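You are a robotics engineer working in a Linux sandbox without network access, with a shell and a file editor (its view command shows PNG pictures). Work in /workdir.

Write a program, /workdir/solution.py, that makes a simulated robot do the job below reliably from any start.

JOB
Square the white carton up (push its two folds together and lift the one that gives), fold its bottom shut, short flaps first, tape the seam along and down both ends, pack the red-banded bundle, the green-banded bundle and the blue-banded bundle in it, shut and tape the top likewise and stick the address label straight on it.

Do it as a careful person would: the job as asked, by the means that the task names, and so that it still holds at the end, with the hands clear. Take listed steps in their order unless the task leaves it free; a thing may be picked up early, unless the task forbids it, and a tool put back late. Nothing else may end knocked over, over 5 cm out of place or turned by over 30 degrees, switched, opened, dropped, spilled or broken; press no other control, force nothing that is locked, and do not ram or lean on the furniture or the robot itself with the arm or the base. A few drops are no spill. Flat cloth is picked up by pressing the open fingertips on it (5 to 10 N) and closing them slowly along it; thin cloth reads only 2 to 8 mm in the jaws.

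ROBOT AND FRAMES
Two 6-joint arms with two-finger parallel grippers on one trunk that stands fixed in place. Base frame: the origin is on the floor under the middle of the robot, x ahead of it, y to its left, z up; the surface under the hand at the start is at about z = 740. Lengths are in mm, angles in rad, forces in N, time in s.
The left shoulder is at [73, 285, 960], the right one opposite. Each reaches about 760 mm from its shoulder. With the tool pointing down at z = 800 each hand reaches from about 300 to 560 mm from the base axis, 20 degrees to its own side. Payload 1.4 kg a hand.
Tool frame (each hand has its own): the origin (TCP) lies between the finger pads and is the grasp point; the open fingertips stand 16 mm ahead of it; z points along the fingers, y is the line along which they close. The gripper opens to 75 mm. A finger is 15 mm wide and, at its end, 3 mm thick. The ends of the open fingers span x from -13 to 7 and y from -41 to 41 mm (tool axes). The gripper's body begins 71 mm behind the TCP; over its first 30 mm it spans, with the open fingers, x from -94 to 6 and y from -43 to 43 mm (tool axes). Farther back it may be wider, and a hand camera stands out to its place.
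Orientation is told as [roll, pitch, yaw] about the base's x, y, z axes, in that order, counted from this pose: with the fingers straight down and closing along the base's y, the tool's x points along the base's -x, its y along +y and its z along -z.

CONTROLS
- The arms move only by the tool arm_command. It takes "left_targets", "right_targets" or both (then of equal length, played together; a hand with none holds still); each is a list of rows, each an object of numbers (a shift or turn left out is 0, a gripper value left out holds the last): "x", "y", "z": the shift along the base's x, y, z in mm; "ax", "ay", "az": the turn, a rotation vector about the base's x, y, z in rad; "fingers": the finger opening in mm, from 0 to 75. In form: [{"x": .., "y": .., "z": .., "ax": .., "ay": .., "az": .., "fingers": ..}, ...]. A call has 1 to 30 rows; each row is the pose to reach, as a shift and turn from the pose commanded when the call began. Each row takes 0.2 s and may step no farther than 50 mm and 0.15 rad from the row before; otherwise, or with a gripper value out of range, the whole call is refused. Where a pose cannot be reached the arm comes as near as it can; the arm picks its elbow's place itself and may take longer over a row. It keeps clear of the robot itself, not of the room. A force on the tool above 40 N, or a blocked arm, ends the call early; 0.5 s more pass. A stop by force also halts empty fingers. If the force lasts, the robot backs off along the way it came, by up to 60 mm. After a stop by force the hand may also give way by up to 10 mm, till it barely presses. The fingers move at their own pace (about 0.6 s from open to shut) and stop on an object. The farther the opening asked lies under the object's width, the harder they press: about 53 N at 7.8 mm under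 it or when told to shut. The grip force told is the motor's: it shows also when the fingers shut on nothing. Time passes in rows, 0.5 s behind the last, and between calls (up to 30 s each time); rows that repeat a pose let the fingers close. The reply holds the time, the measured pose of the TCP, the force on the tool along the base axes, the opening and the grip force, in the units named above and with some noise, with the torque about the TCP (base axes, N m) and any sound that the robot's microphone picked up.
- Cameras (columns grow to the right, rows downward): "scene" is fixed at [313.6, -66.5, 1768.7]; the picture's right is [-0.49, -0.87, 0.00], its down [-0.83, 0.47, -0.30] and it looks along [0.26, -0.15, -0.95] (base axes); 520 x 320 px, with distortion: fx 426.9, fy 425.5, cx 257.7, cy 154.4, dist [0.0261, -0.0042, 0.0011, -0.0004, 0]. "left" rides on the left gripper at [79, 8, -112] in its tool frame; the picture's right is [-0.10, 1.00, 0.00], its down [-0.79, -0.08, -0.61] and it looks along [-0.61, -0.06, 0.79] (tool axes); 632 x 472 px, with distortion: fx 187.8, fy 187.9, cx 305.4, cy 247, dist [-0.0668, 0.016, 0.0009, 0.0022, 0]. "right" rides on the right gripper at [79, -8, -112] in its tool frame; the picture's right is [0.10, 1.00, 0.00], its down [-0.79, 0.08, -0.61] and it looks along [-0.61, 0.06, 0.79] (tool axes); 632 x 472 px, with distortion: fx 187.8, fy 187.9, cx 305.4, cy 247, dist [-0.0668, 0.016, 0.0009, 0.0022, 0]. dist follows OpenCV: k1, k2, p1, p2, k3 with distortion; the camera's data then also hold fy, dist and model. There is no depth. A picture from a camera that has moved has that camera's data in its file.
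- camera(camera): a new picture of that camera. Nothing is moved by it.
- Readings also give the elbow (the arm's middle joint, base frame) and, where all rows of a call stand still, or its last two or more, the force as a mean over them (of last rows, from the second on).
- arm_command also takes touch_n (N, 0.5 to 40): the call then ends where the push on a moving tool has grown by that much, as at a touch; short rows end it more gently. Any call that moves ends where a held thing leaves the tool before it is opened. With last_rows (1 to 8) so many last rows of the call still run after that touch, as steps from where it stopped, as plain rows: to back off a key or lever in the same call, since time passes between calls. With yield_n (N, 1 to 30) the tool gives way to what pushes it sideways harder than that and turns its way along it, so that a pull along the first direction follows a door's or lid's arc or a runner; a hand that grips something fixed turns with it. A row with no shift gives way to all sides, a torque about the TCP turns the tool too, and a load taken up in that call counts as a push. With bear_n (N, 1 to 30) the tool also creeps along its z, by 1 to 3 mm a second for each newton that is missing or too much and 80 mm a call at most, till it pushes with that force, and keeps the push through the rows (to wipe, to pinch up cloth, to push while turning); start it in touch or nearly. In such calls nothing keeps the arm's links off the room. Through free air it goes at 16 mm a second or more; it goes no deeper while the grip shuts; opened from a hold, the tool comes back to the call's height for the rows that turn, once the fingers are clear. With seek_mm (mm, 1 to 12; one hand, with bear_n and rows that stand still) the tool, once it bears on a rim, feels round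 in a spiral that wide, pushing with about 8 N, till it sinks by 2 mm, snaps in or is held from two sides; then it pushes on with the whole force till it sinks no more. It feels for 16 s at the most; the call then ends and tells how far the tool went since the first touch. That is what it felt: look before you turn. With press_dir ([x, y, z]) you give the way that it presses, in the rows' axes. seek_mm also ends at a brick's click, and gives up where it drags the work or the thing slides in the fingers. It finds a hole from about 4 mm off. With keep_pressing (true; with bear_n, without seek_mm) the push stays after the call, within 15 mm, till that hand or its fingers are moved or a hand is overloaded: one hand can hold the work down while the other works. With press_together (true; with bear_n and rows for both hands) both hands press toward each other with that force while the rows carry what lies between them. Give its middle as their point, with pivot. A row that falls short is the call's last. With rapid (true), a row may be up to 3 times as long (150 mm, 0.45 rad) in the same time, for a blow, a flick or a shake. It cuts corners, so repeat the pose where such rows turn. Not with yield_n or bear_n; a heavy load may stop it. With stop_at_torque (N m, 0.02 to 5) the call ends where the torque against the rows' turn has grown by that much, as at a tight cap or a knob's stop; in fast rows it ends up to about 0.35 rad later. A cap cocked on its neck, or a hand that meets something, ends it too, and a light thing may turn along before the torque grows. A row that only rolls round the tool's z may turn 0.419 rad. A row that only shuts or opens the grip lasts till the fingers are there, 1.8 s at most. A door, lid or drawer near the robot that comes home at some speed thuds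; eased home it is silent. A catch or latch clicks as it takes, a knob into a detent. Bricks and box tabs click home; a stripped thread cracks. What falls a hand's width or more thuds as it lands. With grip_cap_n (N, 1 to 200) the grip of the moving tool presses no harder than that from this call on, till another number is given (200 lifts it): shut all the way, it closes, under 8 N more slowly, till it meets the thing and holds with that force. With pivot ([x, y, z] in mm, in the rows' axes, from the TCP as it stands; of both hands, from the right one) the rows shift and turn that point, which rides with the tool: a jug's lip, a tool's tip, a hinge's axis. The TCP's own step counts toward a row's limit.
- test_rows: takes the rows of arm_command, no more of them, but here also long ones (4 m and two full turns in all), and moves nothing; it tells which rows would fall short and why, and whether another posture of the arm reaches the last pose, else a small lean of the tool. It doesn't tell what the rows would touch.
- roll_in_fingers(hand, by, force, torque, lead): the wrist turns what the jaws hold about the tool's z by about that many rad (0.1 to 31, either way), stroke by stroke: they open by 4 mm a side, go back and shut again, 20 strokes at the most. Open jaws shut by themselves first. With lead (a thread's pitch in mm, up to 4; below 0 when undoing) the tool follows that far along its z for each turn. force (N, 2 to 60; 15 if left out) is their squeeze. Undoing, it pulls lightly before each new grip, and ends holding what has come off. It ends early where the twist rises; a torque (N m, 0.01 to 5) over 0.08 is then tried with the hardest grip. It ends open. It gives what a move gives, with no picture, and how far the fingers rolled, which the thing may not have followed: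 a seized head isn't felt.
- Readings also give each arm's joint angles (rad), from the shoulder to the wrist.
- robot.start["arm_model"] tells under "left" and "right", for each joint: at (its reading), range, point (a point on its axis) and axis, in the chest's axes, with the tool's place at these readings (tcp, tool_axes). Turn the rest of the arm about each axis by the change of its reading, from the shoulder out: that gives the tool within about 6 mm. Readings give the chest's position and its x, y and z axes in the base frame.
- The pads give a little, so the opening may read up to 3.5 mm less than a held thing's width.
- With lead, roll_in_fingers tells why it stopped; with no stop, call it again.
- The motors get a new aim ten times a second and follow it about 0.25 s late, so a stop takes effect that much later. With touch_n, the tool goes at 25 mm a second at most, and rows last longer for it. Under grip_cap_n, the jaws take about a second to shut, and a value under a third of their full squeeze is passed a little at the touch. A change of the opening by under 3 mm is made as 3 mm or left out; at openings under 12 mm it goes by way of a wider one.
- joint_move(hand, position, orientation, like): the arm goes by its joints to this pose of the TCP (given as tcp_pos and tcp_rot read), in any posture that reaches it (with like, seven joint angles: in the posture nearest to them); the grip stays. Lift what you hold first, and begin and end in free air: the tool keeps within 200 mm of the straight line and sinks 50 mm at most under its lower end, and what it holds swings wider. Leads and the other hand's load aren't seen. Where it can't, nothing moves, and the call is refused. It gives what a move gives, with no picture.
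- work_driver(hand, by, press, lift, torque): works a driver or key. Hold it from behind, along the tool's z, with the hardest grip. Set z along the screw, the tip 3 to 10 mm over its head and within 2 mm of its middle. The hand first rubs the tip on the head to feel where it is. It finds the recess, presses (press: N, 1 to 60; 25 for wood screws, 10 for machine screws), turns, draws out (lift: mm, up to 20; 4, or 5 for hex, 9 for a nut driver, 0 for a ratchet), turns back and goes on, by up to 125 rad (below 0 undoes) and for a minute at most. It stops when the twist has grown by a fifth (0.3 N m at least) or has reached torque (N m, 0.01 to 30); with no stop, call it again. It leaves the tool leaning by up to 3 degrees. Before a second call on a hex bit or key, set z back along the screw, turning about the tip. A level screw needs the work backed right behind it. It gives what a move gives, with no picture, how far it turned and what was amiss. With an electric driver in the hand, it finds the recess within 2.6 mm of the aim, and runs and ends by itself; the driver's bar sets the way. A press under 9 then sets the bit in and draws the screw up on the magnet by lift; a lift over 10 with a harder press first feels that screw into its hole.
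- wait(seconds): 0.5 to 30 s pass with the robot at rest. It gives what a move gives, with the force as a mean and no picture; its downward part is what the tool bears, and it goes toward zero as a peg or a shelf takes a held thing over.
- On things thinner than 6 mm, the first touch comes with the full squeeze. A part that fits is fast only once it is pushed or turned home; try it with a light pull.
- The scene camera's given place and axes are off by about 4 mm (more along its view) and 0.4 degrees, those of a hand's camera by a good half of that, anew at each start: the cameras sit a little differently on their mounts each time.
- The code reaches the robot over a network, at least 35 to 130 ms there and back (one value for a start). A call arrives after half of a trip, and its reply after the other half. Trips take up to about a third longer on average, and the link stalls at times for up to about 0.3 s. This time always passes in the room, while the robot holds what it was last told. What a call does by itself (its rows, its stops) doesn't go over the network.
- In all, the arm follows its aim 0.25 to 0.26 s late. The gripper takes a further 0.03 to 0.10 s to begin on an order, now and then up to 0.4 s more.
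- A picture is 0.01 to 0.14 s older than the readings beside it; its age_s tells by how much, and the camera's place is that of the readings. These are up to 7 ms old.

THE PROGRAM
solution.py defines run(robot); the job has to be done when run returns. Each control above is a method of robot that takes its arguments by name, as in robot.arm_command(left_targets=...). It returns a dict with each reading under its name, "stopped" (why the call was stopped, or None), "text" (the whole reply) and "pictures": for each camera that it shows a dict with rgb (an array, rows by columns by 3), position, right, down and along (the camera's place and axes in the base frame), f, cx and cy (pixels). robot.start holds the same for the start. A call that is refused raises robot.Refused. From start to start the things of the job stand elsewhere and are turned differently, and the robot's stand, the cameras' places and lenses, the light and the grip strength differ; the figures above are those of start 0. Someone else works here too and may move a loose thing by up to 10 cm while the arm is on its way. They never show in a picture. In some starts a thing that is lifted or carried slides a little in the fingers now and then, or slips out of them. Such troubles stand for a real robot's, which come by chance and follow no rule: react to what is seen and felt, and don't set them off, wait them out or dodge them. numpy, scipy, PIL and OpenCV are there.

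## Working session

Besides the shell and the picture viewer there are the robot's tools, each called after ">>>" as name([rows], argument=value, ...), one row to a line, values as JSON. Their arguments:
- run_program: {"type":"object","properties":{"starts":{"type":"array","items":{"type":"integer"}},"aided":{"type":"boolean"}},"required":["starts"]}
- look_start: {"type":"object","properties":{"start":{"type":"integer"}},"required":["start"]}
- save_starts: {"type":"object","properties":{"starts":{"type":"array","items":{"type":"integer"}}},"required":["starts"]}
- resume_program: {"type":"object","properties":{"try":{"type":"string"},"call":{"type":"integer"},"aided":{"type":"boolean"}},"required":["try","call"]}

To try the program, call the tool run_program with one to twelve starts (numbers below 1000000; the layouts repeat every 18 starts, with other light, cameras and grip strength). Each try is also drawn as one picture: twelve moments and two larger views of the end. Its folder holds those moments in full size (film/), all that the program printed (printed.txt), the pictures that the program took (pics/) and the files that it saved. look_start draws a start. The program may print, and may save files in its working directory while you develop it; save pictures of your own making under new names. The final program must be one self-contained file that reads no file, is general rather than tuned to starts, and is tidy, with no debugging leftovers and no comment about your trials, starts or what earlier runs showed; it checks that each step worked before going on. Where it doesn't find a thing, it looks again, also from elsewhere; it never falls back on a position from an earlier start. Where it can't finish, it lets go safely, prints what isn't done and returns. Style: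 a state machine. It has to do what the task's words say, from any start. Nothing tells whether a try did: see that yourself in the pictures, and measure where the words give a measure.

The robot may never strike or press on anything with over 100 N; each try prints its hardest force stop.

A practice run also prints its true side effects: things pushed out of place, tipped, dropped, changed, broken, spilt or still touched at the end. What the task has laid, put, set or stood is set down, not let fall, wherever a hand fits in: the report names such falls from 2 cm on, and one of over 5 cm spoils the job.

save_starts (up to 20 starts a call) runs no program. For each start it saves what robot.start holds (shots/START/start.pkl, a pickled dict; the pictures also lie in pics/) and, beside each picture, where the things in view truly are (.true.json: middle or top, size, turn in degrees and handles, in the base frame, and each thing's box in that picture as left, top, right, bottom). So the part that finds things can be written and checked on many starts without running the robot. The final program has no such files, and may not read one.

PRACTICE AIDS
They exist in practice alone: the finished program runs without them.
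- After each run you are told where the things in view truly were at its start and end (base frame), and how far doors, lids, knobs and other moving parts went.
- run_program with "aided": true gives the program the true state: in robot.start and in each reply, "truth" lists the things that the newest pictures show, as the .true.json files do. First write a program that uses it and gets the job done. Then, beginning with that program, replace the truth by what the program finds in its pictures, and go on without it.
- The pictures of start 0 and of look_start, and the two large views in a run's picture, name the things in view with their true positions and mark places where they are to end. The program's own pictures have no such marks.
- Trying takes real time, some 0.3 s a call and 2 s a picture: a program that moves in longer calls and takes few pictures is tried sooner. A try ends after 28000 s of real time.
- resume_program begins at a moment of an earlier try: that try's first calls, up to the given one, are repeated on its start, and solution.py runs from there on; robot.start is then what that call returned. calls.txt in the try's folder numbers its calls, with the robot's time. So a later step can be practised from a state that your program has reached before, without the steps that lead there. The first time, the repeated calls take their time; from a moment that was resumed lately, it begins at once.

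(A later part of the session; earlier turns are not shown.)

```bash
cd /workdir; ls; wc -l src/*.py; cat src/a_core.py
```

```text
__pycache__
an
dev
dry.py
kin0.py
lg.py
mk.py
mk.sh
p2.sh
pics
pr.sh
runs
shots
show.py
solution.py
src
start0
v
  254 src/a_core.py
  252 src/b_body.py
  168 src/c_see.py
   33 src/d_carton.py
  137 src/dbg.py
   11 src/e10.py
   34 src/e11.py
   34 src/e12.py
   23 src/e13.py
   17 src/e14.py
   24 src/e15.py
   13 src/e16.py
   19 src/e17.py
   16 src/e18.py
   28 src/e19.py
   29 src/e20.py
   24 src/e21.py
   19 src/e22.py
   23 src/e23.py
   30 src/e24.py
   22 src/e25.py
   20 src/e26.py
   30 src/e27.py
    4 src/e28.py
   34 src/e7.py
   21 src/e8.py
   27 src/e9.py
   18 src/off.py
   43 src/x_lib.py
 1407 total
import math

import cv2
import numpy as np
from scipy.ndimage import map_coordinates
from scipy.spatial.transform import Rotation

X, Y, Z = np.eye(3)
TABLE = 740.0
DEG = math.pi / 180


class Failed(Exception):
    """A step could not be done."""


# ---------------------------------------------------------------- geometry

def norm(v):
    return np.linalg.norm(v, axis=-1)


def unit(v):
    v = np.asarray(v, float)
    return v / norm(v)[..., None]


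def turn(v):
    """Rotation matrix of a rotation vector (or of an array of them)."""
    return Rotation.from_rotvec(np.asarray(v, float)).as_matrix()


def turn_of(R):
    return Rotation.from_matrix(R).as_rotvec()


def about(axis, angle):
    """Rotation matrices about one unit axis."""
    K = np.array([[0, -axis[2], axis[1]], [axis[2], 0, -axis[0]], [-axis[1], axis[0], 0]], float)
    angle = np.asarray(angle, float)[..., None, None]
    return np.eye(3) + np.sin(angle) * K + (1 - np.cos(angle)) * (K @ K)


def wrap(angle):
    return (angle + math.pi) % (2 * math.pi) - math.pi


def axes(z, x=None, y=None):
    """Rotation matrix with this z axis and, as nearly as can be, this x or y axis."""
    z = unit(z)
    if x is None:
        x = np.cross(y, z)
    x = unit(x - z * np.dot(x, z))
    return np.column_stack([x, np.cross(z, x), z])


class Pose:
    """A rigid placement; p and R may carry leading array dimensions."""

    def __init__(self, p=(0, 0, 0), R=np.eye(3)):
        self.p, self.R = np.array(p, float), np.array(R, float)

    def __matmul__(self, other):
        return Pose(self.p + (self.R @ other.p[..., None])[..., 0], self.R @ other.R)

    def __add__(self, shift):
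        return Pose(self.p + shift, self.R)

    def __getitem__(self, index):
        return Pose(self.p[index], self.R[index])

    def inverse(self):
        back = np.swapaxes(self.R, -1, -2)
        return Pose(-(back @ self.p[..., None])[..., 0], back)

    def at(self, points):
        """Points of this frame in the outer frame."""
        points = np.asarray(points, float)
        if points.ndim == 1:
            return self.R @ points + self.p
        return points @ np.swapaxes(self.R, -1, -2) + self.p[..., None, :]

    def local(self, points):
        return (np.asarray(points, float) - self.p) @ self.R

    def nudged(self, change):
        """Shifted by change[:3] and turned by change[3:] (degrees), both in its own axes."""
        return self @ Pose(change[:3], turn(np.asarray(change[3:6]) * DEG))

    def toward(self, other, part):
        return Pose(self.p + part * (other.p - self.p), turn(part * turn_of(other.R @ self.R.T)) @ self.R)

    def gap(self, other):
        return norm(other.p - self.p), norm(turn_of(other.R @ self.R.T))


def flat_pose(x, y, yaw, z=TABLE):
    return Pose([x, y, z], about(Z, yaw))


def yaw_of(pose):
    return math.atan2(pose.R[1, 0], pose.R[0, 0])


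class Block:
    """An oriented box that the arms keep clear of."""

    def __init__(self, pose, size):
        self.pose, self.half = pose, np.asarray(size, float) / 2

    def distance(self, points):
        d = np.abs(self.pose.local(points)) - self.half
        return norm(np.maximum(d, 0)) + np.minimum(d.max(-1), 0)


def block(pose, low, high):
    low, high = np.array(low, float), np.array(high, float)
    return Block(pose @ Pose((low + high) / 2), high - low)


def solve(residual, x, prior, scale, rounds=5):
    """Robust least squares. prior holds the spread allowed to each unknown around its first value."""
    x = np.array(x, float)
    first, prior = x.copy(), np.asarray(prior, float)
    for k in range(rounds):
        r = residual(x)
        if k % 3 == 0:
            J = np.array([(residual(x + 0.01 * e) - r) / 0.01 for e in np.eye(len(x))]).T
        width = scale * max(1.0, 2.0 ** (rounds - 3 - k))
        weight = 1 / (width ** 2 + r ** 2)
        H = J.T @ (J * weight[:, None]) + np.diag(prior ** -2.0)
        x -= np.linalg.solve(H, J.T @ (weight * r) + (x - first) / prior ** 2)
    return x, np.sqrt(np.diag(np.linalg.inv(H)))


# ---------------------------------------------------------------- arm model

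LOW = np.array([-2.583, -1.536, 0.035, -1.536, 0.035, -2.059])
HIGH = np.array([3.019, 2.059, 3.054, 1.536, 3.107, 2.059])
STIFFNESS = np.array([80, 80, 80, 10, 10, 10.0])               # N m per rad, of the joint servos
FLEX = np.array([0.08, 0.08, 0.03, 0.35, 0.35, 0.35]) * DEG    # rad per N m, unseen by the encoders
PLAY = np.array([0, 0, 0, 0.13, 0.13, 0]) * DEG
UPPER_ARM, FOREARM, ELBOW_BEND = 264.0, math.hypot(245, 60), math.atan2(60, 245)
WRIST_TO_TOOL = np.array([44.0, 0, 166.3])
TIP = np.array([0, 0, 16.0])
READ_UPRIGHT = np.diag([-1.0, 1.0, -1.0])


def hand_balls(opening):
    """The gripper and its camera as balls (x, y, z, radius) in the tool frame."""
    balls = []
    for side in (1, -1):
        for z, xs, r in ((14, (-6, 4), 2), (5, (-13, -4, 4), 3), (-7, (-22, -9, 3), 4.5), (-21, (-32, -15, 1), 7),
                         (-37, (-46, -24, -2), 10), (-58, (-80, -55, -30, -5), 14)):
            balls += [(x, side * (opening / 2 + r), z, r) for x in xs]
        balls += [(x, side * 26, -86, 19) for x in (-77, -44, -11)]
    balls += [(x, 0, -86, 19) for x in (-77, -11)] + [(-44, 0, z, 35) for z in (-120, -155, -190)]
    balls += [(10, 0, -125, 14), (40, 0, -125, 14), (82, -9, -120, 24), (82, 9, -120, 24)]
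    return np.array(balls, float)


class Arm:
    """One arm: its kinematics, what was last read from it, and how far these readings are off."""

    def __init__(self, name):
        self.name, self.side = name, 1 if name == 'left' else -1
        self.base = np.array([60.0, 300.0 * self.side, 960.0])
        self.tool_axes = np.array([[1.0, 0, 0], [0, 0, -self.side], [0, self.side, 0]])
        self.errors = np.zeros(15)      # joint zeros (deg), base shift (mm), camera mount (mm, deg)
        self.load = np.zeros((0, 4))    # what the hand holds, as balls in the tool frame
        self.fingers = 75.0
        self.trim = np.zeros(6)
        self.q = self.read = self.sent = self.aim = self.force = self.opening = self.squeeze = None

    def chain(self, q):
        """Tool pose, joint places and joint axes for joint angles (or an array of them)."""
        q = np.asarray(q, float)
        R0 = about(Z, -self.side * q[..., 0])
        R1, R2, R3 = (R0 @ about(Y, q[..., 1:k].sum(-1)) for k in (2, 3, 4))
        R4 = R3 @ about(-self.side * X, q[..., 4])
        R = R4 @ about(Y, q[..., 5]) @ self.tool_axes
        shoulder = self.base + 20 * R0[..., 0]
        elbow = shoulder + UPPER_ARM * R1[..., 2]
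        wrist = elbow + R2 @ np.array([-60.0, 0, 245])
        cross = wrist + 74 * R3[..., 2]
        places = np.stack([shoulder - 20 * R0[..., 0], shoulder, elbow, wrist, cross, cross], -2)
        ways = np.stack([-self.side * R0[..., 2], R0[..., 1], R0[..., 1], R0[..., 1],
                         -self.side * R3[..., 0], R4[..., 1]], -2)
        return Pose(cross + R @ WRIST_TO_TOOL, R), places, ways

    def tool(self, q):
        return self.chain(q)[0]

    def joints(self, pose):
        """Joint angles for a tool pose (or an array of them), and their least room to a limit."""
        d = pose.p - pose.R @ WRIST_TO_TOOL - self.base
        heading = np.arctan2(d[..., 1], d[..., 0])
        R = about(Z, -heading) @ pose.R
        q4 = np.arccos(np.clip(-self.side * R[..., 1, 2], -1, 1))
        pitch = np.arctan2(R[..., 0, 2], R[..., 2, 2])
        roll = about(-self.side * X, -q4) @ about(Y, -pitch) @ R @ self.tool_axes.T
        out = np.hypot(d[..., 0], d[..., 1]) - 20 - 74 * np.sin(pitch)
        up = d[..., 2] - 74 * np.cos(pitch)
        c = (out ** 2 + up ** 2 - UPPER_ARM ** 2 - FOREARM ** 2) / (2 * UPPER_ARM * FOREARM)
        bend = np.arccos(np.clip(c, -1, 1))
        q1 = np.arctan2(out, up) - np.arctan2(FOREARM * np.sin(bend), UPPER_ARM + FOREARM * np.cos(bend))
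        q2 = bend + ELBOW_BEND
        q = np.stack([-self.side * heading, q1, q2, wrap(pitch - q1 - q2), q4,
                      np.arctan2(roll[..., 0, 2], roll[..., 0, 0])], -1)
        room = np.minimum(np.minimum(q - LOW, HIGH - q).min(-1), bend - 0.25 - 3 * np.maximum(c - 1, 0))
        return q, room

    def torques(self, q, force, point, moment=(0, 0, 0)):
        """Joint torques (N m) that a force at a point of the tool and a moment (N mm) give."""
        tool, places, ways = self.chain(q)
        return (ways * (np.cross(tool.at(point) - places, force) + moment)).sum(-1) / 1000

    def sag(self, q, outside=0.0):
        """How far the links bend beyond the encoders, under their weight and outside torques."""
        tool, places, ways = self.chain(q)
        masses = ((1.24, (places[1] + places[2]) / 2), (0.85, (places[2] + places[3]) / 2),
                  (0.46, 0.3 * places[3] + 0.7 * places[4]), (0.35, tool.at([-44, 0, -160])),
                  (0.6, tool.at([-35, 0, -90])))
        torque = np.zeros(6) + outside
        for k, (mass, centre) in enumerate(masses):
            torque[:k + 2] += (ways * np.cross(centre - places, -9.81e-3 * mass * Z)).sum(-1)[:k + 2]
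        return FLEX * torque + PLAY * np.tanh(torque / 0.05)

    def bent(self):
        """The joints as read, with the bending that the present load gives."""
        strain = self.q - self.joints(self.sent)[0]
        strain -= np.clip(strain, -0.7 * DEG, 0.7 * DEG)
        return self.q + self.sag(self.q, strain * STIFFNESS)

    def true_pose(self, bent=None, errors=None):
        bent = self.bent() if bent is None else bent
        errors = self.errors if errors is None else errors
        return self.tool(bent + errors[:6] * DEG) + errors[6:9]

    def reach(self, pose):
        """The readings at which the tool truly stands at this pose, and their room to the limits."""
        q, room = self.joints(pose + -self.errors[6:9])
        q = q - self.errors[:6] * DEG
        return q, np.minimum(room, np.minimum(q - LOW, HIGH - q).min(-1))

    def balls(self, q, opening=None, load=None):
        """Centres and radii of balls that fill the arm and its load, for readings q."""
        tool, places, _ = self.chain(np.asarray(q) + self.errors[:6] * DEG)
        hand = np.vstack([hand_balls(self.fingers if opening is None else opening),
                          self.load if load is None else load])
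        links = [places[..., a, :] * (1 - t) + places[..., a + 1, :] * t
                 for a, t in ((1, 0.45), (1, 0.7), (1, 1), (2, 0.25), (2, 0.5), (2, 0.75), (2, 1), (3, 0.6))]
        centres = np.concatenate([np.stack(links, -2), tool.at(hand[:, :3])], -2) + self.errors[6:9]
        return centres, np.r_[42, 42, 52, 48, 44, 40, 42, 40, hand[:, 3]]
```

```bash
cd /workdir; cat src/b_body.py
```

```text
# ---------------------------------------------------------------- moving

SHELF = block(Pose(), (-130, -390, 835), (145, 390, 900))
ROW_MM, ROW_RAD = 46.0, 0.135
NEAR_TIP = np.clip(20 + 0.3 * hand_balls(0)[:, 2], 0, None)     # room that the fingers need not keep at work


def all_turns(directions=200, rolls=12):
    """Orientations spread evenly over all that there are."""
    k = np.arange(directions) + 0.5
    up, around = 1 - 2 * k / directions, k * math.pi * (3 - math.sqrt(5))
    ring = np.sqrt(1 - up ** 2)
    frames = np.array([axes(z, x=X) for z in np.column_stack([ring * np.cos(around), ring * np.sin(around), up])])
    return (frames[:, None] @ about(Z, np.arange(rolls) * 2 * math.pi / rolls)).reshape(-1, 3, 3)


TURNS = all_turns()


class Step:
    """Where the tool is to be, the force that it is to exert at a point of it, and the opening."""

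    def __init__(self, pose, push=None, fingers=None, point=TIP, moment=(0, 0, 0)):
        self.pose, self.push, self.fingers, self.point, self.moment = pose, push, fingers, point, moment


class Body:
    """Both arms, moved in terms of where the tools truly are."""

    def __init__(self, robot):
        self.robot = robot
        self.left, self.right = Arm('left'), Arm('right')
        self.arms = (self.left, self.right)
        self.things = {'shelf': SHELF}
        self.random = np.random.default_rng(1)
        self.note(robot.start)
        for arm in self.arms:
            arm.fingers = min(arm.opening, 75.0)
            self.rebase(arm)

    def other(self, arm):
        return self.right if arm is self.left else self.left

    def note(self, reply):
        for arm in self.arms:
            if arm.name + '_tcp_pos' in reply:
                R = Rotation.from_euler('xyz', reply[arm.name + '_tcp_rot']).as_matrix() @ READ_UPRIGHT
                arm.read = Pose(reply[arm.name + '_tcp_pos'], R)
                arm.q = arm.joints(arm.read)[0]
                arm.force = np.array(reply[arm.name + '_contact_force'], float)
                arm.opening, arm.squeeze = reply[arm.name + '_opening'], reply[arm.name + '_grasp_force']
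        return reply

    def rebase(self, arm):
        """Takes the pose as read for the commanded one, as the robot does after a stop."""
        arm.sent, arm.trim = arm.read, np.zeros(6)
        arm.aim = Step(arm.true_pose())

    def command(self, arm, step):
        """The joint command that brings about a step."""
        q, room = arm.reach(step.pose)
        if room < -0.03:
            raise Failed(f'the {arm.name} arm cannot reach {np.round(step.pose.p)}')
        torque = np.zeros(6) if step.push is None else arm.torques(q, step.push, step.point, step.moment)
        return q - arm.sag(q, -torque) + torque / STIFFNESS + arm.trim

    def play(self, paths, **options):
        """Sends rows of (joint command, opening), 30 to a call. Gives the reason of a stop, or None."""
        count = max(len(path) for path in paths.values())
        for first in range(0, count, 30):
            targets, last = {}, {}
            for arm, path in paths.items():
                rows = []
                for k in range(first, min(count, first + 30)):
                    q, fingers = path[min(k, len(path) - 1)]
                    last[arm] = pose = arm.tool(np.clip(q, LOW, HIGH))
                    values = np.r_[pose.p - arm.sent.p, turn_of(pose.R @ arm.sent.R.T)]
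                    rows.append(dict(zip(('x', 'y', 'z', 'ax', 'ay', 'az'), map(float, values))))
                    if fingers is not None:
                        rows[-1]['fingers'] = arm.fingers = float(fingers)
                targets[arm.name + '_targets'] = rows
            reply = self.note(self.robot.arm_command(**targets, **options))
            stopped = reply['stopped'] or next((key for key in reply if 'out of reach' in key), None)
            for arm in paths:
                arm.sent = last[arm]
                if stopped:
                    self.rebase(arm)
            if stopped:
                return stopped
        return None

    def follow(self, steps, speed=120.0, **options):
        """Takes one or both tools along straight lines through their steps, in time with each other."""
        paths = {arm: [] for arm in steps}
        before = {arm: (arm.aim.pose, arm.joints(arm.sent)[0]) for arm in steps}
        for k in range(max(map(len, steps.values()))):
            legs, count = {}, 1
            for arm, own in steps.items():
                step = own[min(k, len(own) - 1)]
                (start, q0), q1 = before[arm], self.command(arm, step)
                legs[arm] = (start, step, q0 - arm.reach(start)[0], q1 - arm.reach(step.pose)[0])
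                for mm, rad in (start.gap(step.pose), arm.tool(q0).gap(arm.tool(q1))):
                    count = max(count, math.ceil(max(mm, 200 * rad) / min(0.2 * speed, 40)),
                                math.ceil(rad / 0.12))
                before[arm] = (step.pose, q1)
            for arm, (start, step, extra0, extra1) in legs.items():
                for part in np.arange(1, count + 1) / count:
                    q = arm.reach(start.toward(step.pose, part))[0]
                    paths[arm].append((q + extra0 + part * (extra1 - extra0), step.fingers))
        for arm, own in steps.items():
            arm.aim = own[-1]
        return self.play(paths, **options)

    def move(self, arm, pose, fingers=None, push=None, point=TIP, speed=120.0, **options):
        return self.follow({arm: [Step(pose, push, fingers, point)]}, speed, **options)

    def shift(self, arm, by, **options):
        return self.move(arm, arm.aim.pose + by, **options)

    def grip(self, arm, fingers, **options):
        """Opens or shuts the fingers where they are, and gives the opening reached."""
        self.play({arm: [(arm.joints(arm.sent)[0], fingers)] * 2}, **options)
        return arm.opening

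    def settle(self, arm, within=0.8, tries=3):
        """Works off what joint friction leaves between the aim and the tool, in free air."""
        for _ in range(tries):
            now = arm.true_pose()
            if norm(now.at(TIP) - arm.aim.pose.at(TIP)) < within:
                break
            arm.trim = np.clip(arm.trim + arm.reach(arm.aim.pose)[0] - arm.reach(now)[0], -0.04, 0.04)
            self.follow({arm: [arm.aim]})

    # ------------------------------------------------------------ finding a way

    def clearance(self, arm, q, opening=None, load=None, ignore=(), other_q=None, touching=False):
        """The least distance of the arm at readings q from the table, the things and the other arm."""
        centres, radii = arm.balls(q, opening, load)
        if touching:
            radii[8:8 + len(NEAR_TIP)] -= NEAR_TIP
        least = (centres[..., 2] - radii).min(-1) - TABLE
        for name, thing in self.things.items():
            if not name.startswith(tuple(ignore)):
                part, extra = (slice(3, None), 12) if thing is SHELF else (slice(None), 0)
                least = np.minimum(least, (thing.distance(centres[..., part, :]) - radii[part]).min(-1) - extra)
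        if 'arm' not in ignore:
            other = self.other(arm)
            spots, sizes = other.balls(other.q if other_q is None else other_q)
            d = (centres ** 2).sum(-1)[..., None] + (spots ** 2).sum(-1) - 2 * centres @ spots.T
            least = np.minimum(least, (np.sqrt(np.maximum(d, 0)) - sizes - radii[:, None]).min((-1, -2)) - 12)
        own = norm(centres[..., 8:, None, :] - centres[..., None, :5, :]) - radii[8:, None] - radii[:5]
        return np.minimum(least, own.min((-1, -2)) + 20)

    def rate(self, arm, poses, **options):
        """Scores an array of poses by their room to the joint limits and to things; below 0 is unfit."""
        q, room = arm.reach(poses)
        score = np.minimum(room / 0.15, 1)
        fit = room > 0
        if fit.any():
            parts = np.array_split(q[fit], fit.sum() // 300 + 1)
            free = np.concatenate([self.clearance(arm, part, **options) for part in parts])
            score[fit] = np.minimum(score[fit], free / 20)
        return score

    def fitness(self, arm, spot, turns=TURNS, point=TIP, **options):
        """Scores the orientations in which a point of the tool could be at a spot."""
        return self.rate(arm, Pose(spot - turns @ point, turns), touching=True, **options)

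    @staticmethod
    def sequence(scores, turns=TURNS, stiff=0.5):
        """The orientations, one for each array of scores, that score best and differ least."""
        fit = [np.flatnonzero(score > max(score.max() - 0.6, -0.5)) for score in scores]
        if not all(map(len, fit)):
            raise Failed('no posture fits')
        cost, came = (1 - scores[0][fit[0]]) ** 2, []
        for score, before, now in zip(scores[1:], fit, fit[1:]):
            apart = (3 - turns[now].reshape(-1, 9) @ turns[before].reshape(-1, 9).T)    # about the angle squared
            total = cost + stiff * apart * (1 + 4 * apart)
            came.append(total.argmin(1))
            cost = total.min(1) + (1 - score[now]) ** 2
        path = [int(cost.argmin())]
        for back in came[::-1]:
            path.append(back[path[-1]])
        chosen = [among[k] for among, k in zip(fit, path[::-1])]
        return turns[chosen], min(score[k] for score, k in zip(scores, chosen))

    def way(self, arm, goal, margin, ignore):
        """Corners of a free path in joint space from the arm's aim to the goal."""
        start = arm.reach(arm.aim.pose)[0]
        ends = np.array([start, goal])
        at_ends = np.minimum(self.clearance(arm, ends, ignore=ignore) - 1, margin)
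        lever = np.array([550, 550, 420, 260, 190, 120])

        def free(a, b):
            q = np.linspace(a, b, int(np.abs(b - a) @ lever / 14) + 2)
            away = norm((q[:, None] - ends) * lever)
            need = np.minimum(margin, (at_ends + 0.12 * away).min(-1))
            return all((self.clearance(arm, q[k::4], ignore=ignore) >= need[k::4]).all()
                       for k in range(min(4, len(q))))

        if free(start, goal):
            return [start, goal]
        trees = [[(start, None)], [(goal, None)]]
        for k in range(1500):
            spread = 0.25 + k / 500
            target = np.clip(start + self.random.random() * (goal - start) + self.random.normal(0, spread, 6),
                             LOW + 0.05, HIGH - 0.05)
            joined = []
            for tree in (trees if k % 2 else trees[::-1]):
                near = int(norm((np.array([node[0] for node in tree]) - target) * lever).argmin())
                if not joined:
                    target = tree[near][0] + (target - tree[near][0]) * min(
                        1.0, 160 / norm((target - tree[near][0]) * lever))
                if not free(tree[near][0], target):
                    break
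                tree.append((target, near))
                joined.append(tree)
            if len(joined) == 2:
                halves = []
                for tree in trees:
                    index, half = len(tree) - 1, []
                    while index is not None:
                        half.append(tree[index][0])
                        index = tree[index][1]
                    halves.append(half)
                path = halves[0][::-1] + halves[1][1:]
                for _ in range(40):
                    i, j = sorted(self.random.integers(0, len(path) - 1, 2))
                    a, b = (path[n] + self.random.random() * (path[n + 1] - path[n]) for n in (i, j))
                    if i < j and free(a, b):
                        path[i + 1:j + 1] = [a, b]
                return path
        raise Failed(f'no free way for the {arm.name} arm')

    def travel(self, arm, pose, fingers=None, margin=18.0, ignore=(), pace=1.0):
        """Goes to a pose through free air, around whatever is known to be in the way."""
        goal, room = arm.reach(pose)
        if room < -0.01:
            raise Failed(f'the {arm.name} arm cannot reach {np.round(pose.p)}')
        corners = self.way(arm, goal, margin, ignore)
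        dense = np.vstack([np.linspace(a, b, int(np.abs(b - a).max() / 0.004) + 2)
                           for a, b in zip(corners, corners[1:])])
        tools = arm.tool(dense)
        angles = norm(turn_of(tools.R[1:] @ np.swapaxes(tools.R[:-1], -1, -2)))
        rows = np.r_[0, np.cumsum(np.maximum(norm(np.diff(tools.p, axis=0)) / ROW_MM, angles / ROW_RAD))] / pace
        marks = np.linspace(0, rows[-1], math.ceil(rows[-1]) + 1)
        marks = np.r_[marks[min(1, len(marks) - 1)] / 2, marks[1:-1], max(rows[-1] - 0.2, 0), rows[-1]]
        arm.trim, arm.aim = np.zeros(6), Step(pose)
        path = [dense[min(np.searchsorted(rows, mark), len(dense) - 1)] for mark in np.sort(marks)]
        return self.play({arm: [(q - arm.sag(q), fingers) for q in path]})
```

```bash
cd /workdir; cat src/c_see.py src/d_carton.py src/dbg.py src/x_lib.py
```

```text
# ---------------------------------------------------------------- seeing

class Shot:
    """A picture from a hand's camera, with the state of both arms when it was taken."""

    def __init__(self, body, arm, picture):
        self.arm, self.bent, self.rgb = arm, arm.bent(), picture['rgb']
        self.lens = (picture['f'], picture['fy'], picture['cx'], picture['cy'], *picture['dist'][:4])
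        given = Pose(picture['position'], axes(picture['along'], x=np.array(picture['right'])))
        self.mount = arm.read.inverse() @ given
        self.arms = {one: (one.q.copy(), one.opening, one.load) for one in body.arms}

    def camera(self, errors=None):
        errors = self.arm.errors if errors is None else errors
        return (self.arm.true_pose(self.bent, errors) @ self.mount).nudged(errors[9:])

    def project(self, points, camera=None):
        """Pixels of points; those behind or beside the camera come out far outside the picture."""
        fx, fy, cx, cy, k1, k2, p1, p2 = self.lens
        local = (camera or self.camera()).local(points)
        depth = np.maximum(local[..., 2], 0.2 * norm(local) + 1e-6)
        u, v = local[..., 0] / depth, local[..., 1] / depth
        r2 = u * u + v * v
        gain = 1 + k1 * r2 + k2 * r2 * r2 + 1e4 * (depth > local[..., 2])
        return np.stack([fx * (u * gain + 2 * p1 * u * v + p2 * (r2 + 2 * u * u)) + cx,
                         fy * (v * gain + p1 * (r2 + 2 * v * v) + 2 * p2 * u * v) + cy], -1)

    def inside(self, pixels, border=4):
        size = np.array(self.rgb.shape[1::-1])
        return ((pixels > border) & (pixels < size - 1 - border)).all(-1)

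    def sees(self, points, blocks=(), slack=0.0):
        """Which points lie in the picture with neither the robot nor one of the blocks in front."""
        camera = self.camera()
        seen = self.inside(self.project(points, camera))
        rays = points[seen] - camera.p
        length = norm(rays)
        rays = rays / length[:, None]
        free = np.ones(len(rays), bool)
        for arm, (q, opening, load) in self.arms.items():
            centres, radii = arm.balls(q, opening, load)
            centres = centres - camera.p
            keep = norm(centres) > radii + 30
            centres, radii = centres[keep], radii[keep] + (5 if arm is self.arm else 7 + slack)
            along = rays @ centres.T
            across = (centres ** 2).sum(-1) - along ** 2
            free &= ~((across < radii ** 2) & (along > 0) & (along < length[:, None] + radii)).any(-1)
        for thing in (SHELF, *blocks):
            origin, way = thing.pose.local(camera.p), rays @ thing.pose.R + 1e-9
            a, b = (-thing.half - origin) / way, (thing.half - origin) / way
            enter, leave = np.minimum(a, b).max(-1), np.maximum(a, b).min(-1)
            free &= ~((enter < leave) & (leave > 0) & (enter < length - 4))
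        seen[seen] = free
        return seen


def sample(image, pixels):
    return map_coordinates(image, [pixels[..., 1], pixels[..., 0]], order=1, mode='nearest')


def blurred(image, sigma):
    return cv2.GaussianBlur(image.astype(np.float32), (0, 0), sigma)


class Outline:
    """Points on the edges of bright faces, each with the way along its edge and the way out of its face."""

    def __init__(self, edges, spacing=5.0, trim=5.0):
        points, along, out, index = [], [], [], []
        for k, (a, b, outward) in enumerate(edges):
            a, b = np.array(a, float), np.array(b, float)
            length = norm(b - a)
            for t in np.linspace(trim, length - trim, max(2, int(length / spacing))):
                points.append(a + (b - a) * t / length)
                along.append((b - a) / length)
                out.append(outward)
                index.append(k)
        self.points, self.along, self.out, self.index = map(np.array, (points, along, out, index))

    def pixels(self, shot, pose, camera):
        """Where the points show, and the outward normals of their edges in the picture."""
        at, ahead, beside = (shot.project(pose.at(self.points + d), camera) for d in (0, self.along, self.out))
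        normal = unit((ahead - at)[:, ::-1] * [1, -1] + 1e-9)
        return at, normal * np.sign(((beside - at) * normal).sum(-1))[:, None]


def find_edges(image, at, normal, radius, least):
    """The steepest fall of the image along each normal, within a radius: places, and which were found."""
    steps = np.arange(-radius, radius + 0.01, 0.25)
    line = at[:, None] + steps[:, None] * normal[:, None]
    fall = sample(image, line - 0.75 * normal[:, None]) - sample(image, line + 0.75 * normal[:, None])
    peak, top = fall.argmax(1), fall.max(1)
    weight = np.clip(fall - 0.7 * top[:, None], 0, None) * (np.abs(steps - steps[peak][:, None]) < 2)
    offset = (weight * steps).sum(1) / (weight.sum(1) + 1e-9)
    return at + offset[:, None] * normal, (top > least) & (peak > 0) & (peak < len(steps) - 1)


def whiteness(shot):
    return shot.rgb.min(-1)


def sight_line(shot, outline, pose):
    """Lays an outline on a picture whose camera may be some degrees off; gives the edge points found."""
    camera, coarse, fine = shot.camera(), blurred(whiteness(shot), 2.0), blurred(whiteness(shot), 0.6)
    seen = shot.sees(pose.at(outline.points), slack=15)

    def contrast(change):
        at, normal = outline.pixels(shot, pose, camera.nudged(change))
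        fall = np.clip(sample(coarse, at - 3 * normal) - sample(coarse, at + 3 * normal), -20, 60)
        return fall[seen & shot.inside(at)].sum()

    tilts = np.arange(-7.2, 7.3, 1.2)
    change = np.array(max(((0, 0, 0, a, b, c) for a in tilts for b in tilts for c in (-5, -2.5, 0, 2.5, 5)),
                          key=contrast))
    for radius in (8, 5, 3, 2):
        at, normal = outline.pixels(shot, pose, camera.nudged(change))
        found, good = find_edges(fine, at, normal, radius, 14)
        good &= seen & shot.inside(at)
        if good.sum() < 40:
            return None
        points, found, normal = pose.at(outline.points[good]), found[good], normal[good]

        def misfit(x):
            return ((shot.project(points, camera.nudged(x)) - found) * normal).sum(-1)

        change = solve(misfit, change, [15] * 3 + [3] * 3, max(0.4, radius / 6), 4)[0]
    if np.median(np.abs(misfit(change))) > 0.5 or good.sum() < 0.5 * seen.sum():
        return None
    return outline.points[good], found, normal


def calibrate(sightings, pose):
    """Finds the errors of the arms, and the pose of the flat carton, from its outline in many pictures."""
    arms = list({shot.arm: None for shot, _ in sightings})

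    def placed(x):
        return pose.nudged([x[0], x[1], 0, 0, 0, x[2]])

    def misfit(x):
        parts = []
        for shot, (points, found, normal) in sightings:
            first = 3 + 15 * arms.index(shot.arm)
            camera = shot.camera(x[first:first + 15])
            parts.append(((shot.project(placed(x).at(points[::2]), camera) - found[::2]) * normal[::2]).sum(-1))
        return np.concatenate(parts)

    spread = [1.5] * 6 + [6, 4, 2] + [2.5] * 3 + [0.2] * 3
    x = np.zeros(3 + 15 * len(arms))
    x = solve(misfit, x, np.array([40, 40, 8] + spread * len(arms)) / 1.5, 0.4, 9)[0]
    for k, arm in enumerate(arms):
        arm.errors = x[3 + 15 * k:18 + 15 * k]
    return placed(x), np.median(np.abs(misfit(x)))


def flat_outline():
    """The upper faces of the flat carton's flaps; x runs from its left fold to the right, y to its top."""
    def height(x):
        return 6.3 + 5.2 * min(x + 185, 150) / 150

    edges = []
    for side in (1, -1):
        for x0, x1, end in ((-183, -38, 123.5), (-32.4, 183, 127.2)):
            edges += [((x0, side * end, height(x0)), (x1, side * end, height(x1)), side * Y),
                      ((x0, side * 51, height(x0)), (x0, side * end, height(x0)), -X),
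                      ((x1, side * 51, height(x1)), (x1, side * end, height(x1)), X)]
    return Outline(edges)


# ---------------------------------------------------------------- the carton

HALF = np.array([110.0, 75.0, 50.5])    # inner half sizes; x along the seam, z toward the top flaps
BOARD, FLAP = 3.0, 77.0
SIDES = {'left': -X, 'right': X, 'front': Y, 'back': -Y}


def flap_frame(side, end, angle):
    """The frame of a flap in the carton's: x along its crease, y toward its free edge, z out of its outer face."""
    n, up = SIDES[side], end * Z
    along, out = up * math.cos(angle) - n * math.sin(angle), n * math.cos(angle) + up * math.sin(angle)
    return Pose(n * HALF + up * (46.5 if n[0] else 50.5), axes(out, y=along))


class Carton:
    """The squared carton: its pose, and how far each flap is folded in."""

    def __init__(self, pose):
        self.pose = pose
        self.angles = {(side, end): 0.0 for side in SIDES for end in (1, -1)}

    def blocks(self):
        parts = {}
        for side, n in SIDES.items():
            width = (HALF[1] if n[0] else HALF[0])
            wall = self.pose @ Pose(n * HALF, axes(n, y=Z))
            parts[f'carton {side} wall'] = block(wall, (-width, -50.5, 0), (width, 50.5, BOARD))
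            for end in (1, -1):
                flap = self.pose @ flap_frame(side, end, self.angles[side, end])
                parts[f'carton {side} flap {end}'] = block(flap, (3 - width, 0, 0), (width - 3, FLAP, BOARD))
        return parts


import pickle, time
np.set_printoptions(precision=2, suppress=True, linewidth=200)
TRUTH = {}
_note = Body.note
def note(self, reply):
    self.reply = reply
    self.calls = getattr(self, 'calls', -1) + 1
    with open('log.pkl', 'ab') as f: pickle.dump({k: v for k, v in reply.items() if k not in ('pictures', 'arm_model')}, f)
    for t in reply.get('truth') or []: TRUTH[t['name']] = t
    if reply.get('stopped'): print("STOP", BASE + self.calls, reply['stopped'][:150])
    for k in reply:
        if 'out of reach' in k: print("SHORT", BASE + self.calls, k[:5], reply[k])
    if reply.get('sound') or 'sound' in reply.get('text', ''): print("SOUND", BASE + self.calls, [l for l in reply['text'].split('\n') if 'sound' in l])
    return _note(self, reply)
Body.note = note
def snap(b, arm, name=None):
    if arm == 'scene':
        pic = b.note(b.robot.camera(camera='scene'))['pictures']['scene']
        cv2.imwrite(name + '.png', pic['rgb'][..., ::-1]); return
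    s = Shot(b, arm, b.note(b.robot.camera(camera=arm.name))['pictures'][arm.name])
    if name:
        cv2.imwrite(name + '.png', s.rgb[..., ::-1]); keep(s, name, b)
    return s
def keep(s, name, b):
    pickle.dump(dict(arm=s.arm.name, bent=s.bent, rgb=s.rgb, lens=s.lens, mount=(s.mount.p, s.mount.R), arms={a.name: v for a, v in s.arms.items()},
                     errors={a.name: a.errors for a in b.arms}, truth=b.reply.get('truth')), open(name + '.pkl', 'wb'))
def tr(b, keys=('carton',)):
    out = []
    for t in b.reply.get('truth') or []:
        n = t['name']
        if not any(k in n for k in keys) or 'leaflet' in n: continue
        s = ''.join(w[0] for w in n.replace('white carton', '').split()).upper() or 'C'
        if 'flap' in n: s = n.split()[2][0].upper() + n.split()[3][0]
        if 'now' in t: out.append(f"{s}={t['now']:.0f}" + (f"@{[int(x) for x in t['pivot']]}".replace(' ', '') if 'wall' in n else ''))
        elif 'inside' not in n: out.append(f"{s}:{[int(x) for x in t.get('centre', t.get('top'))]} yaw {t.get('yaw')} tilt {t.get('tilt')}")
    return ' '.join(sorted(out))
def st(b, arm, F=None, tag='', keys=('carton',), point=TIP):
    F = F or Pose(); p = arm.true_pose()
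    print(f"[{BASE + b.calls}]{tag} {arm.name[0]} {F.local(p.at(point))} off{(p.at(point) - arm.aim.pose.at(point)) @ F.R} F{-arm.force @ F.R} o{arm.opening:.0f}", tr(b, keys))
def true_flat():
    lw, bw = TRUTH['white carton left wall'], TRUTH['white carton back wall']
    x = unit((np.array(bw['pivot']) - lw['pivot']) * [1, 1, 0]); c = np.array(bw['pivot']) - 185.3 * x
    return flat_pose(c[0], c[1], math.atan2(x[1], x[0]))
def true_things(b):
    for n, t in TRUTH.items():
        if 'size' in t and 'centre' in t and 'carton inside' not in n:
            size = list(t['size']); c = np.array(t['centre'])
            if 'label' in n: size = [130, 170, 150]; c[2] = 740
            b.things[n] = Block(Pose(c, about(Z, t['yaw'] * DEG)), size)
def tip_pose(F, tip, z, x=None, y=None):
    R = F.R @ axes(np.array(z, float), x=None if x is None else np.array(x, float), y=None if y is None else np.array(y, float))
    return Pose(F.at(tip) - R @ TIP, R)
def start1(b):
    b.right.errors = np.array([0.88, -0.78, 0.09, -0.8, 0.99, 2.87, -1.74, 1.15, -0.88, -2.78, 0.1, -2.47, -0.21, -0.18, -0.07])
    b.left.errors = np.array([-0.31, -1.2, 1.45, 0.33, 0.23, -4.14, 1.8, -1.2, -1.83, -1.26, 0.16, 1.21, 0.04, -0.01, 0.1])
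    for a in b.arms: b.rebase(a)
    T = flat_pose(627, 207, math.atan2(-0.702, -0.712))
    b.things['wall'] = block(T, (-200, -2000, -800), (0, 2000, 2000))
    true_things(b)
    return T
def look_flat(b, arm, C, name=None):
    s = snap(b, arm, name); m = sight_line(s, flat_outline(), C)
    if m is None: print('no sight'); return C
    x = solve(lambda x: ((s.project(C.nudged(x).at(m[0])) - m[1]) * m[2]).sum(-1), np.zeros(6), [20, 20, 1.5, .3, .3, 5], 0.5, 6)[0]
    print('seen', x); return C.nudged(x)
def best(b, arm, poses, cost=0, **kw):
    P = Pose([p.p for p in poses], [p.R for p in poses]); r = b.rate(arm, P, touching=True, **kw); i = int((r - cost).argmax())
    print('best', arm.name, i, 'of', len(poses), 'rate %.2f' % r[i]); return poses[i]
def why(b, arm, pose, **kw):
    q, room = arm.reach(pose); out = {'room': round(float(room), 2)}
    names = list(b.things) + ['arm']
    for n in names:
        c = float(b.clearance(arm, q, ignore=tuple(m for m in names if m != n), touching=True, **kw))
        base = float(b.clearance(arm, q, ignore=tuple(names), touching=True, **kw))
        if c < base - 1e-6 and c < 20: out[n] = round(c)
    out['base'] = round(base); print('why', arm.name, out, np.round(q, 2))
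import base64, zlib
BASE, STATE = 0, None
def plain(o, top=False):
    if isinstance(o, Arm) and not top: return ('@arm', o.name)
    if isinstance(o, (Body, np.random.Generator)) and not top: return ('@body',)
    if o is SHELF: return ('@shelf',)
    if type(o).__name__ in globals() and hasattr(o, '__dict__') and isinstance(globals()[type(o).__name__], type):
        return ('@', type(o).__name__, {k: plain(v) for k, v in o.__dict__.items() if k not in ('robot', 'reply', 'random', 'rgb')})
    if isinstance(o, dict): return ('@d', [(plain(k), plain(v)) for k, v in o.items()])
    if isinstance(o, list): return [plain(v) for v in o]
    if isinstance(o, tuple): return ('@t', [plain(v) for v in o])
    return o
def unplain(o, b):
    if isinstance(o, list): return [unplain(v, b) for v in o]
    if not isinstance(o, tuple): return o
    if o[0] == '@arm': return getattr(b, o[1])
    if o[0] == '@body': return b
    if o[0] == '@shelf': return SHELF
    if o[0] == '@t': return tuple(unplain(v, b) for v in o[1])
    if o[0] == '@d': return {unplain(k, b): unplain(v, b) for k, v in o[1]}
    c = globals()[o[1]]; x = c.__new__(c); x.__dict__.update({k: unplain(v, b) for k, v in o[2].items()}); return x
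MEMO = {}
def dump(b, after=True):
    if after: b._kept = [plain(a, True) for a in b.arms]
    arms = [plain(a, True) for a in b.arms]
    for a, k in zip(arms, getattr(b, '_kept', arms)): a[2].update({n: k[2][n] for n in ('aim', 'sent', 'trim')})
    with open('state.pkl', 'ab') as f:
        pickle.dump((BASE + b.calls, pickle.dumps(dict(arms=arms, things=plain(b.things), memo=plain(MEMO), truth=TRUTH))), f)
def restore(b):
    s = pickle.loads(zlib.decompress(base64.b64decode(STATE)))
    for a, d in zip(b.arms, s['arms']): a.__dict__.update(unplain(d, b).__dict__)
    b.things = unplain(s['things'], b); MEMO.update(unplain(s['memo'], b)); TRUTH.update({**s['truth'], **TRUTH}); dump(b)
def _wrap(f):
    def g(self, *a, **k):
        dump(self, False); r = f(self, *a, **k); dump(self); return r
    return g
Body.play = _wrap(Body.play)
def true_box(b):
    K = Carton(Pose()); A, B = [], []
    now = {t['name']: t for t in b.reply.get('truth') or []}
    for side, n in SIDES.items():
        t = now.get(f'white carton {side} wall')
        if t: A.append(n * (HALF + 1.5)); B.append(t['centre'])
        for end, e in ((1, 'top'), (-1, 'bottom')):
            t = TRUTH.get(f'white carton {side} {e} flap')
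            if t: K.angles[side, end] = t['now'] * DEG
            if t and t['name'] in now: A.append(flap_frame(side, end, t['now'] * DEG).at([0, 38.5, 1.5])); B.append(t['centre'])
    A, B = np.array(A), np.array(B); R = Rotation.align_vectors(B - B.mean(0), A - A.mean(0))[0].as_matrix()
    K.pose = Pose(B.mean(0) - R @ A.mean(0), R); put(b, K); return K
def put(b, K):
    b.things.pop('carton', None); b.things.update(K.blocks())
def show_box(b, tag=''):
    K = true_box(b); P = K.pose; th = [t['now'] if 'back' not in t['name'] else 180 - t['now'] for t in b.reply['truth'] if 'wall' in t['name'] and 'now' in t]
    seen = {t['name'] for t in b.reply['truth']}
    fl = ' '.join(f"{s[0].upper()}{'t' if e > 0 else 'b'}{a / DEG:.0f}" + ('' if f"white carton {s} {'top' if e > 0 else 'bottom'} flap" in seen else '?') for (s, e), a in K.angles.items() if abs(a) > 1.5 * DEG)
    print(f"[{BASE + b.calls}]{tag} box {np.round(P.p)} yaw {yaw_of(P) / DEG:.0f} xz {P.R[2, 0]:.2f} zz {P.R[2, 2]:.2f} th {th[0] if th else 0:.0f} {fl}"); return K
def brief(b, arm, F=None, point=TIP):
    F = F or Pose(); p = arm.true_pose()
    print(f"   {arm.name[0]} {np.round(F.local(p.at(point)))} off{np.round((p.at(point) - arm.aim.pose.at(point)) @ F.R)} F{np.round(-arm.force @ F.R)}")
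EDGE = np.array([7.0, 0, 16])
def wall(): return TRUTH['white carton left wall']['now']
def edge_pose(C, side, tilt, lean=0.0, gap=0.0):
    z = np.array([-side * math.tan(tilt), lean, -1]); R = C.R @ axes(z, x=-side * X)
    return Pose(C.at([side * (185 + gap), 0, 15 * math.sin(tilt) + 3 * abs(lean)]) - R @ EDGE, R)
def fold_poses(b, arm, K, side, end, angles, r=60, places=(-35, 0, 35), steepest=0.75, **kw):
    spots, scores = [], []; was = dict(K.angles)
    for phi in angles:
        K.angles[side, end] = phi * DEG
        if kw.get('both'): K.angles[kw['both'], end] = phi * DEG
        put(b, K); f = K.pose @ flap_frame(side, end, phi * DEG)
        opts = [f.at([s, r, 6]) for s in places]; spots.append((opts, f))
        steep = np.clip(steepest + (TURNS[:, :, 2] @ f.R[:, 2]), 0, None) + kw.get('cost', 0)
        scores.append([b.fitness(arm, p, opening=0, ignore=kw.get('ignore', ())) - steep for p in opts])
    K.angles = was; put(b, K)
    res = [b.sequence([s[k] for s in scores]) for k in range(len(places))]; k = int(np.argmax([r[1] for r in res])); print('fold', [round(float(r[1]), 2) for r in res])
    return [(Pose(o[k] - Rm @ TIP, Rm), f) for (o, f), Rm in zip(spots, res[k][0])]
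def level(P):
    """nearest pose that stands level"""
    R = P.R.copy(); k = int(np.abs(R[2]).argmax()); up = np.sign(R[2, k]) * R[:, k]
    return Pose(P.p, turn(np.cross(up, Z)) @ R)
def lathe(b, K, goal, angle, spot, force=8):
    L, R = b.left, b.right; start = K.pose; n = int(abs(angle) / (16 * DEG)) + 1; height = TABLE + 165
    end = Pose(goal.p, goal.R @ about(X, -angle)); path = [start]
    for t in np.linspace(0, 1, n + 1):
        P = start.toward(end, t); P = Pose([P.p[0], P.p[1], height], P.R @ about(X, t * angle)); path.append(P)
    path.append(goal)
    O = [(a, r) for a in (0, 12, -12, 25, -25, 40, -40) for r in range(0, 360, 15)]
    grips = [tip_pose(Pose(R=about(X, r * DEG)), about(X, -r * DEG) @ (spot + [-113 - 7 * abs(math.sin(a * DEG)), 0, 0]), (math.cos(a * DEG), 0, math.sin(a * DEG)), y=Y) for a, r in O]
    G = Pose([g.p for g in grips], [g.R for g in grips]); sl, sr = [], []
    for P in path:
        K.pose = P; put(b, K); sl.append(b.rate(L, P @ G, opening=44, touching=True, ignore=('arm',)))
        sr.append(b.fitness(R, P.at(spot + [116, 0, 0]), opening=0, ignore=('arm',)) - np.clip(0.6 + TURNS[:, :, 2] @ P.R[:, 0], 0, None))
    sl = np.min(sl, 0) - np.array([abs(a) / 200 for a, r in O]); g = grips[int(sl.argmax())]; turns, worst = b.sequence(sr, stiff=2); print('lathe', sl.max(), O[int(sl.argmax())], worst, turns[0][:, 2] @ start.R, turns[-1][:, 2] @ goal.R)
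    K.pose = start; put(b, K)
    PL = [P @ g for P in path]; PR = [Pose(P.at(spot + [116, 0, 0]) - T @ TIP, T) for P, T in zip(path, turns)]; xs = [P.R[:, 0] for P in path]
    b.travel(R, PR[0] + 22 * xs[0], 0); b.travel(L, PL[0] + -22 * xs[0], 44)
    b.follow({L: [Step(PL[0] + -2 * xs[0])], R: [Step(PR[0] + 2 * xs[0])]}, 40); show_box(b, 'near')
    def step(k, F, d=0): return {L: Step(PL[k] + d * Z, F * xs[k]), R: Step(PR[k] + d * Z, -F * xs[k])}
    def go(*steps, speed=100): b.follow({a: [s[a] for s in steps] for a in b.arms}, speed); F = show_box(b).pose; brief(b, L, F); brief(b, R, F)
    go(step(0, force), speed=40); go(step(1, force)); [go(step(k, force), speed=70) for k in range(2, len(path) - 1)]
    go(step(-1, force, 10), step(-1, force, -2), speed=50); go(step(-1, 0), speed=40)
    b.follow({L: [Step(PL[-1] + -25 * xs[-1])], R: [Step(PR[-1] + 25 * xs[-1])]}, 60); return show_box(b, 'done')
```

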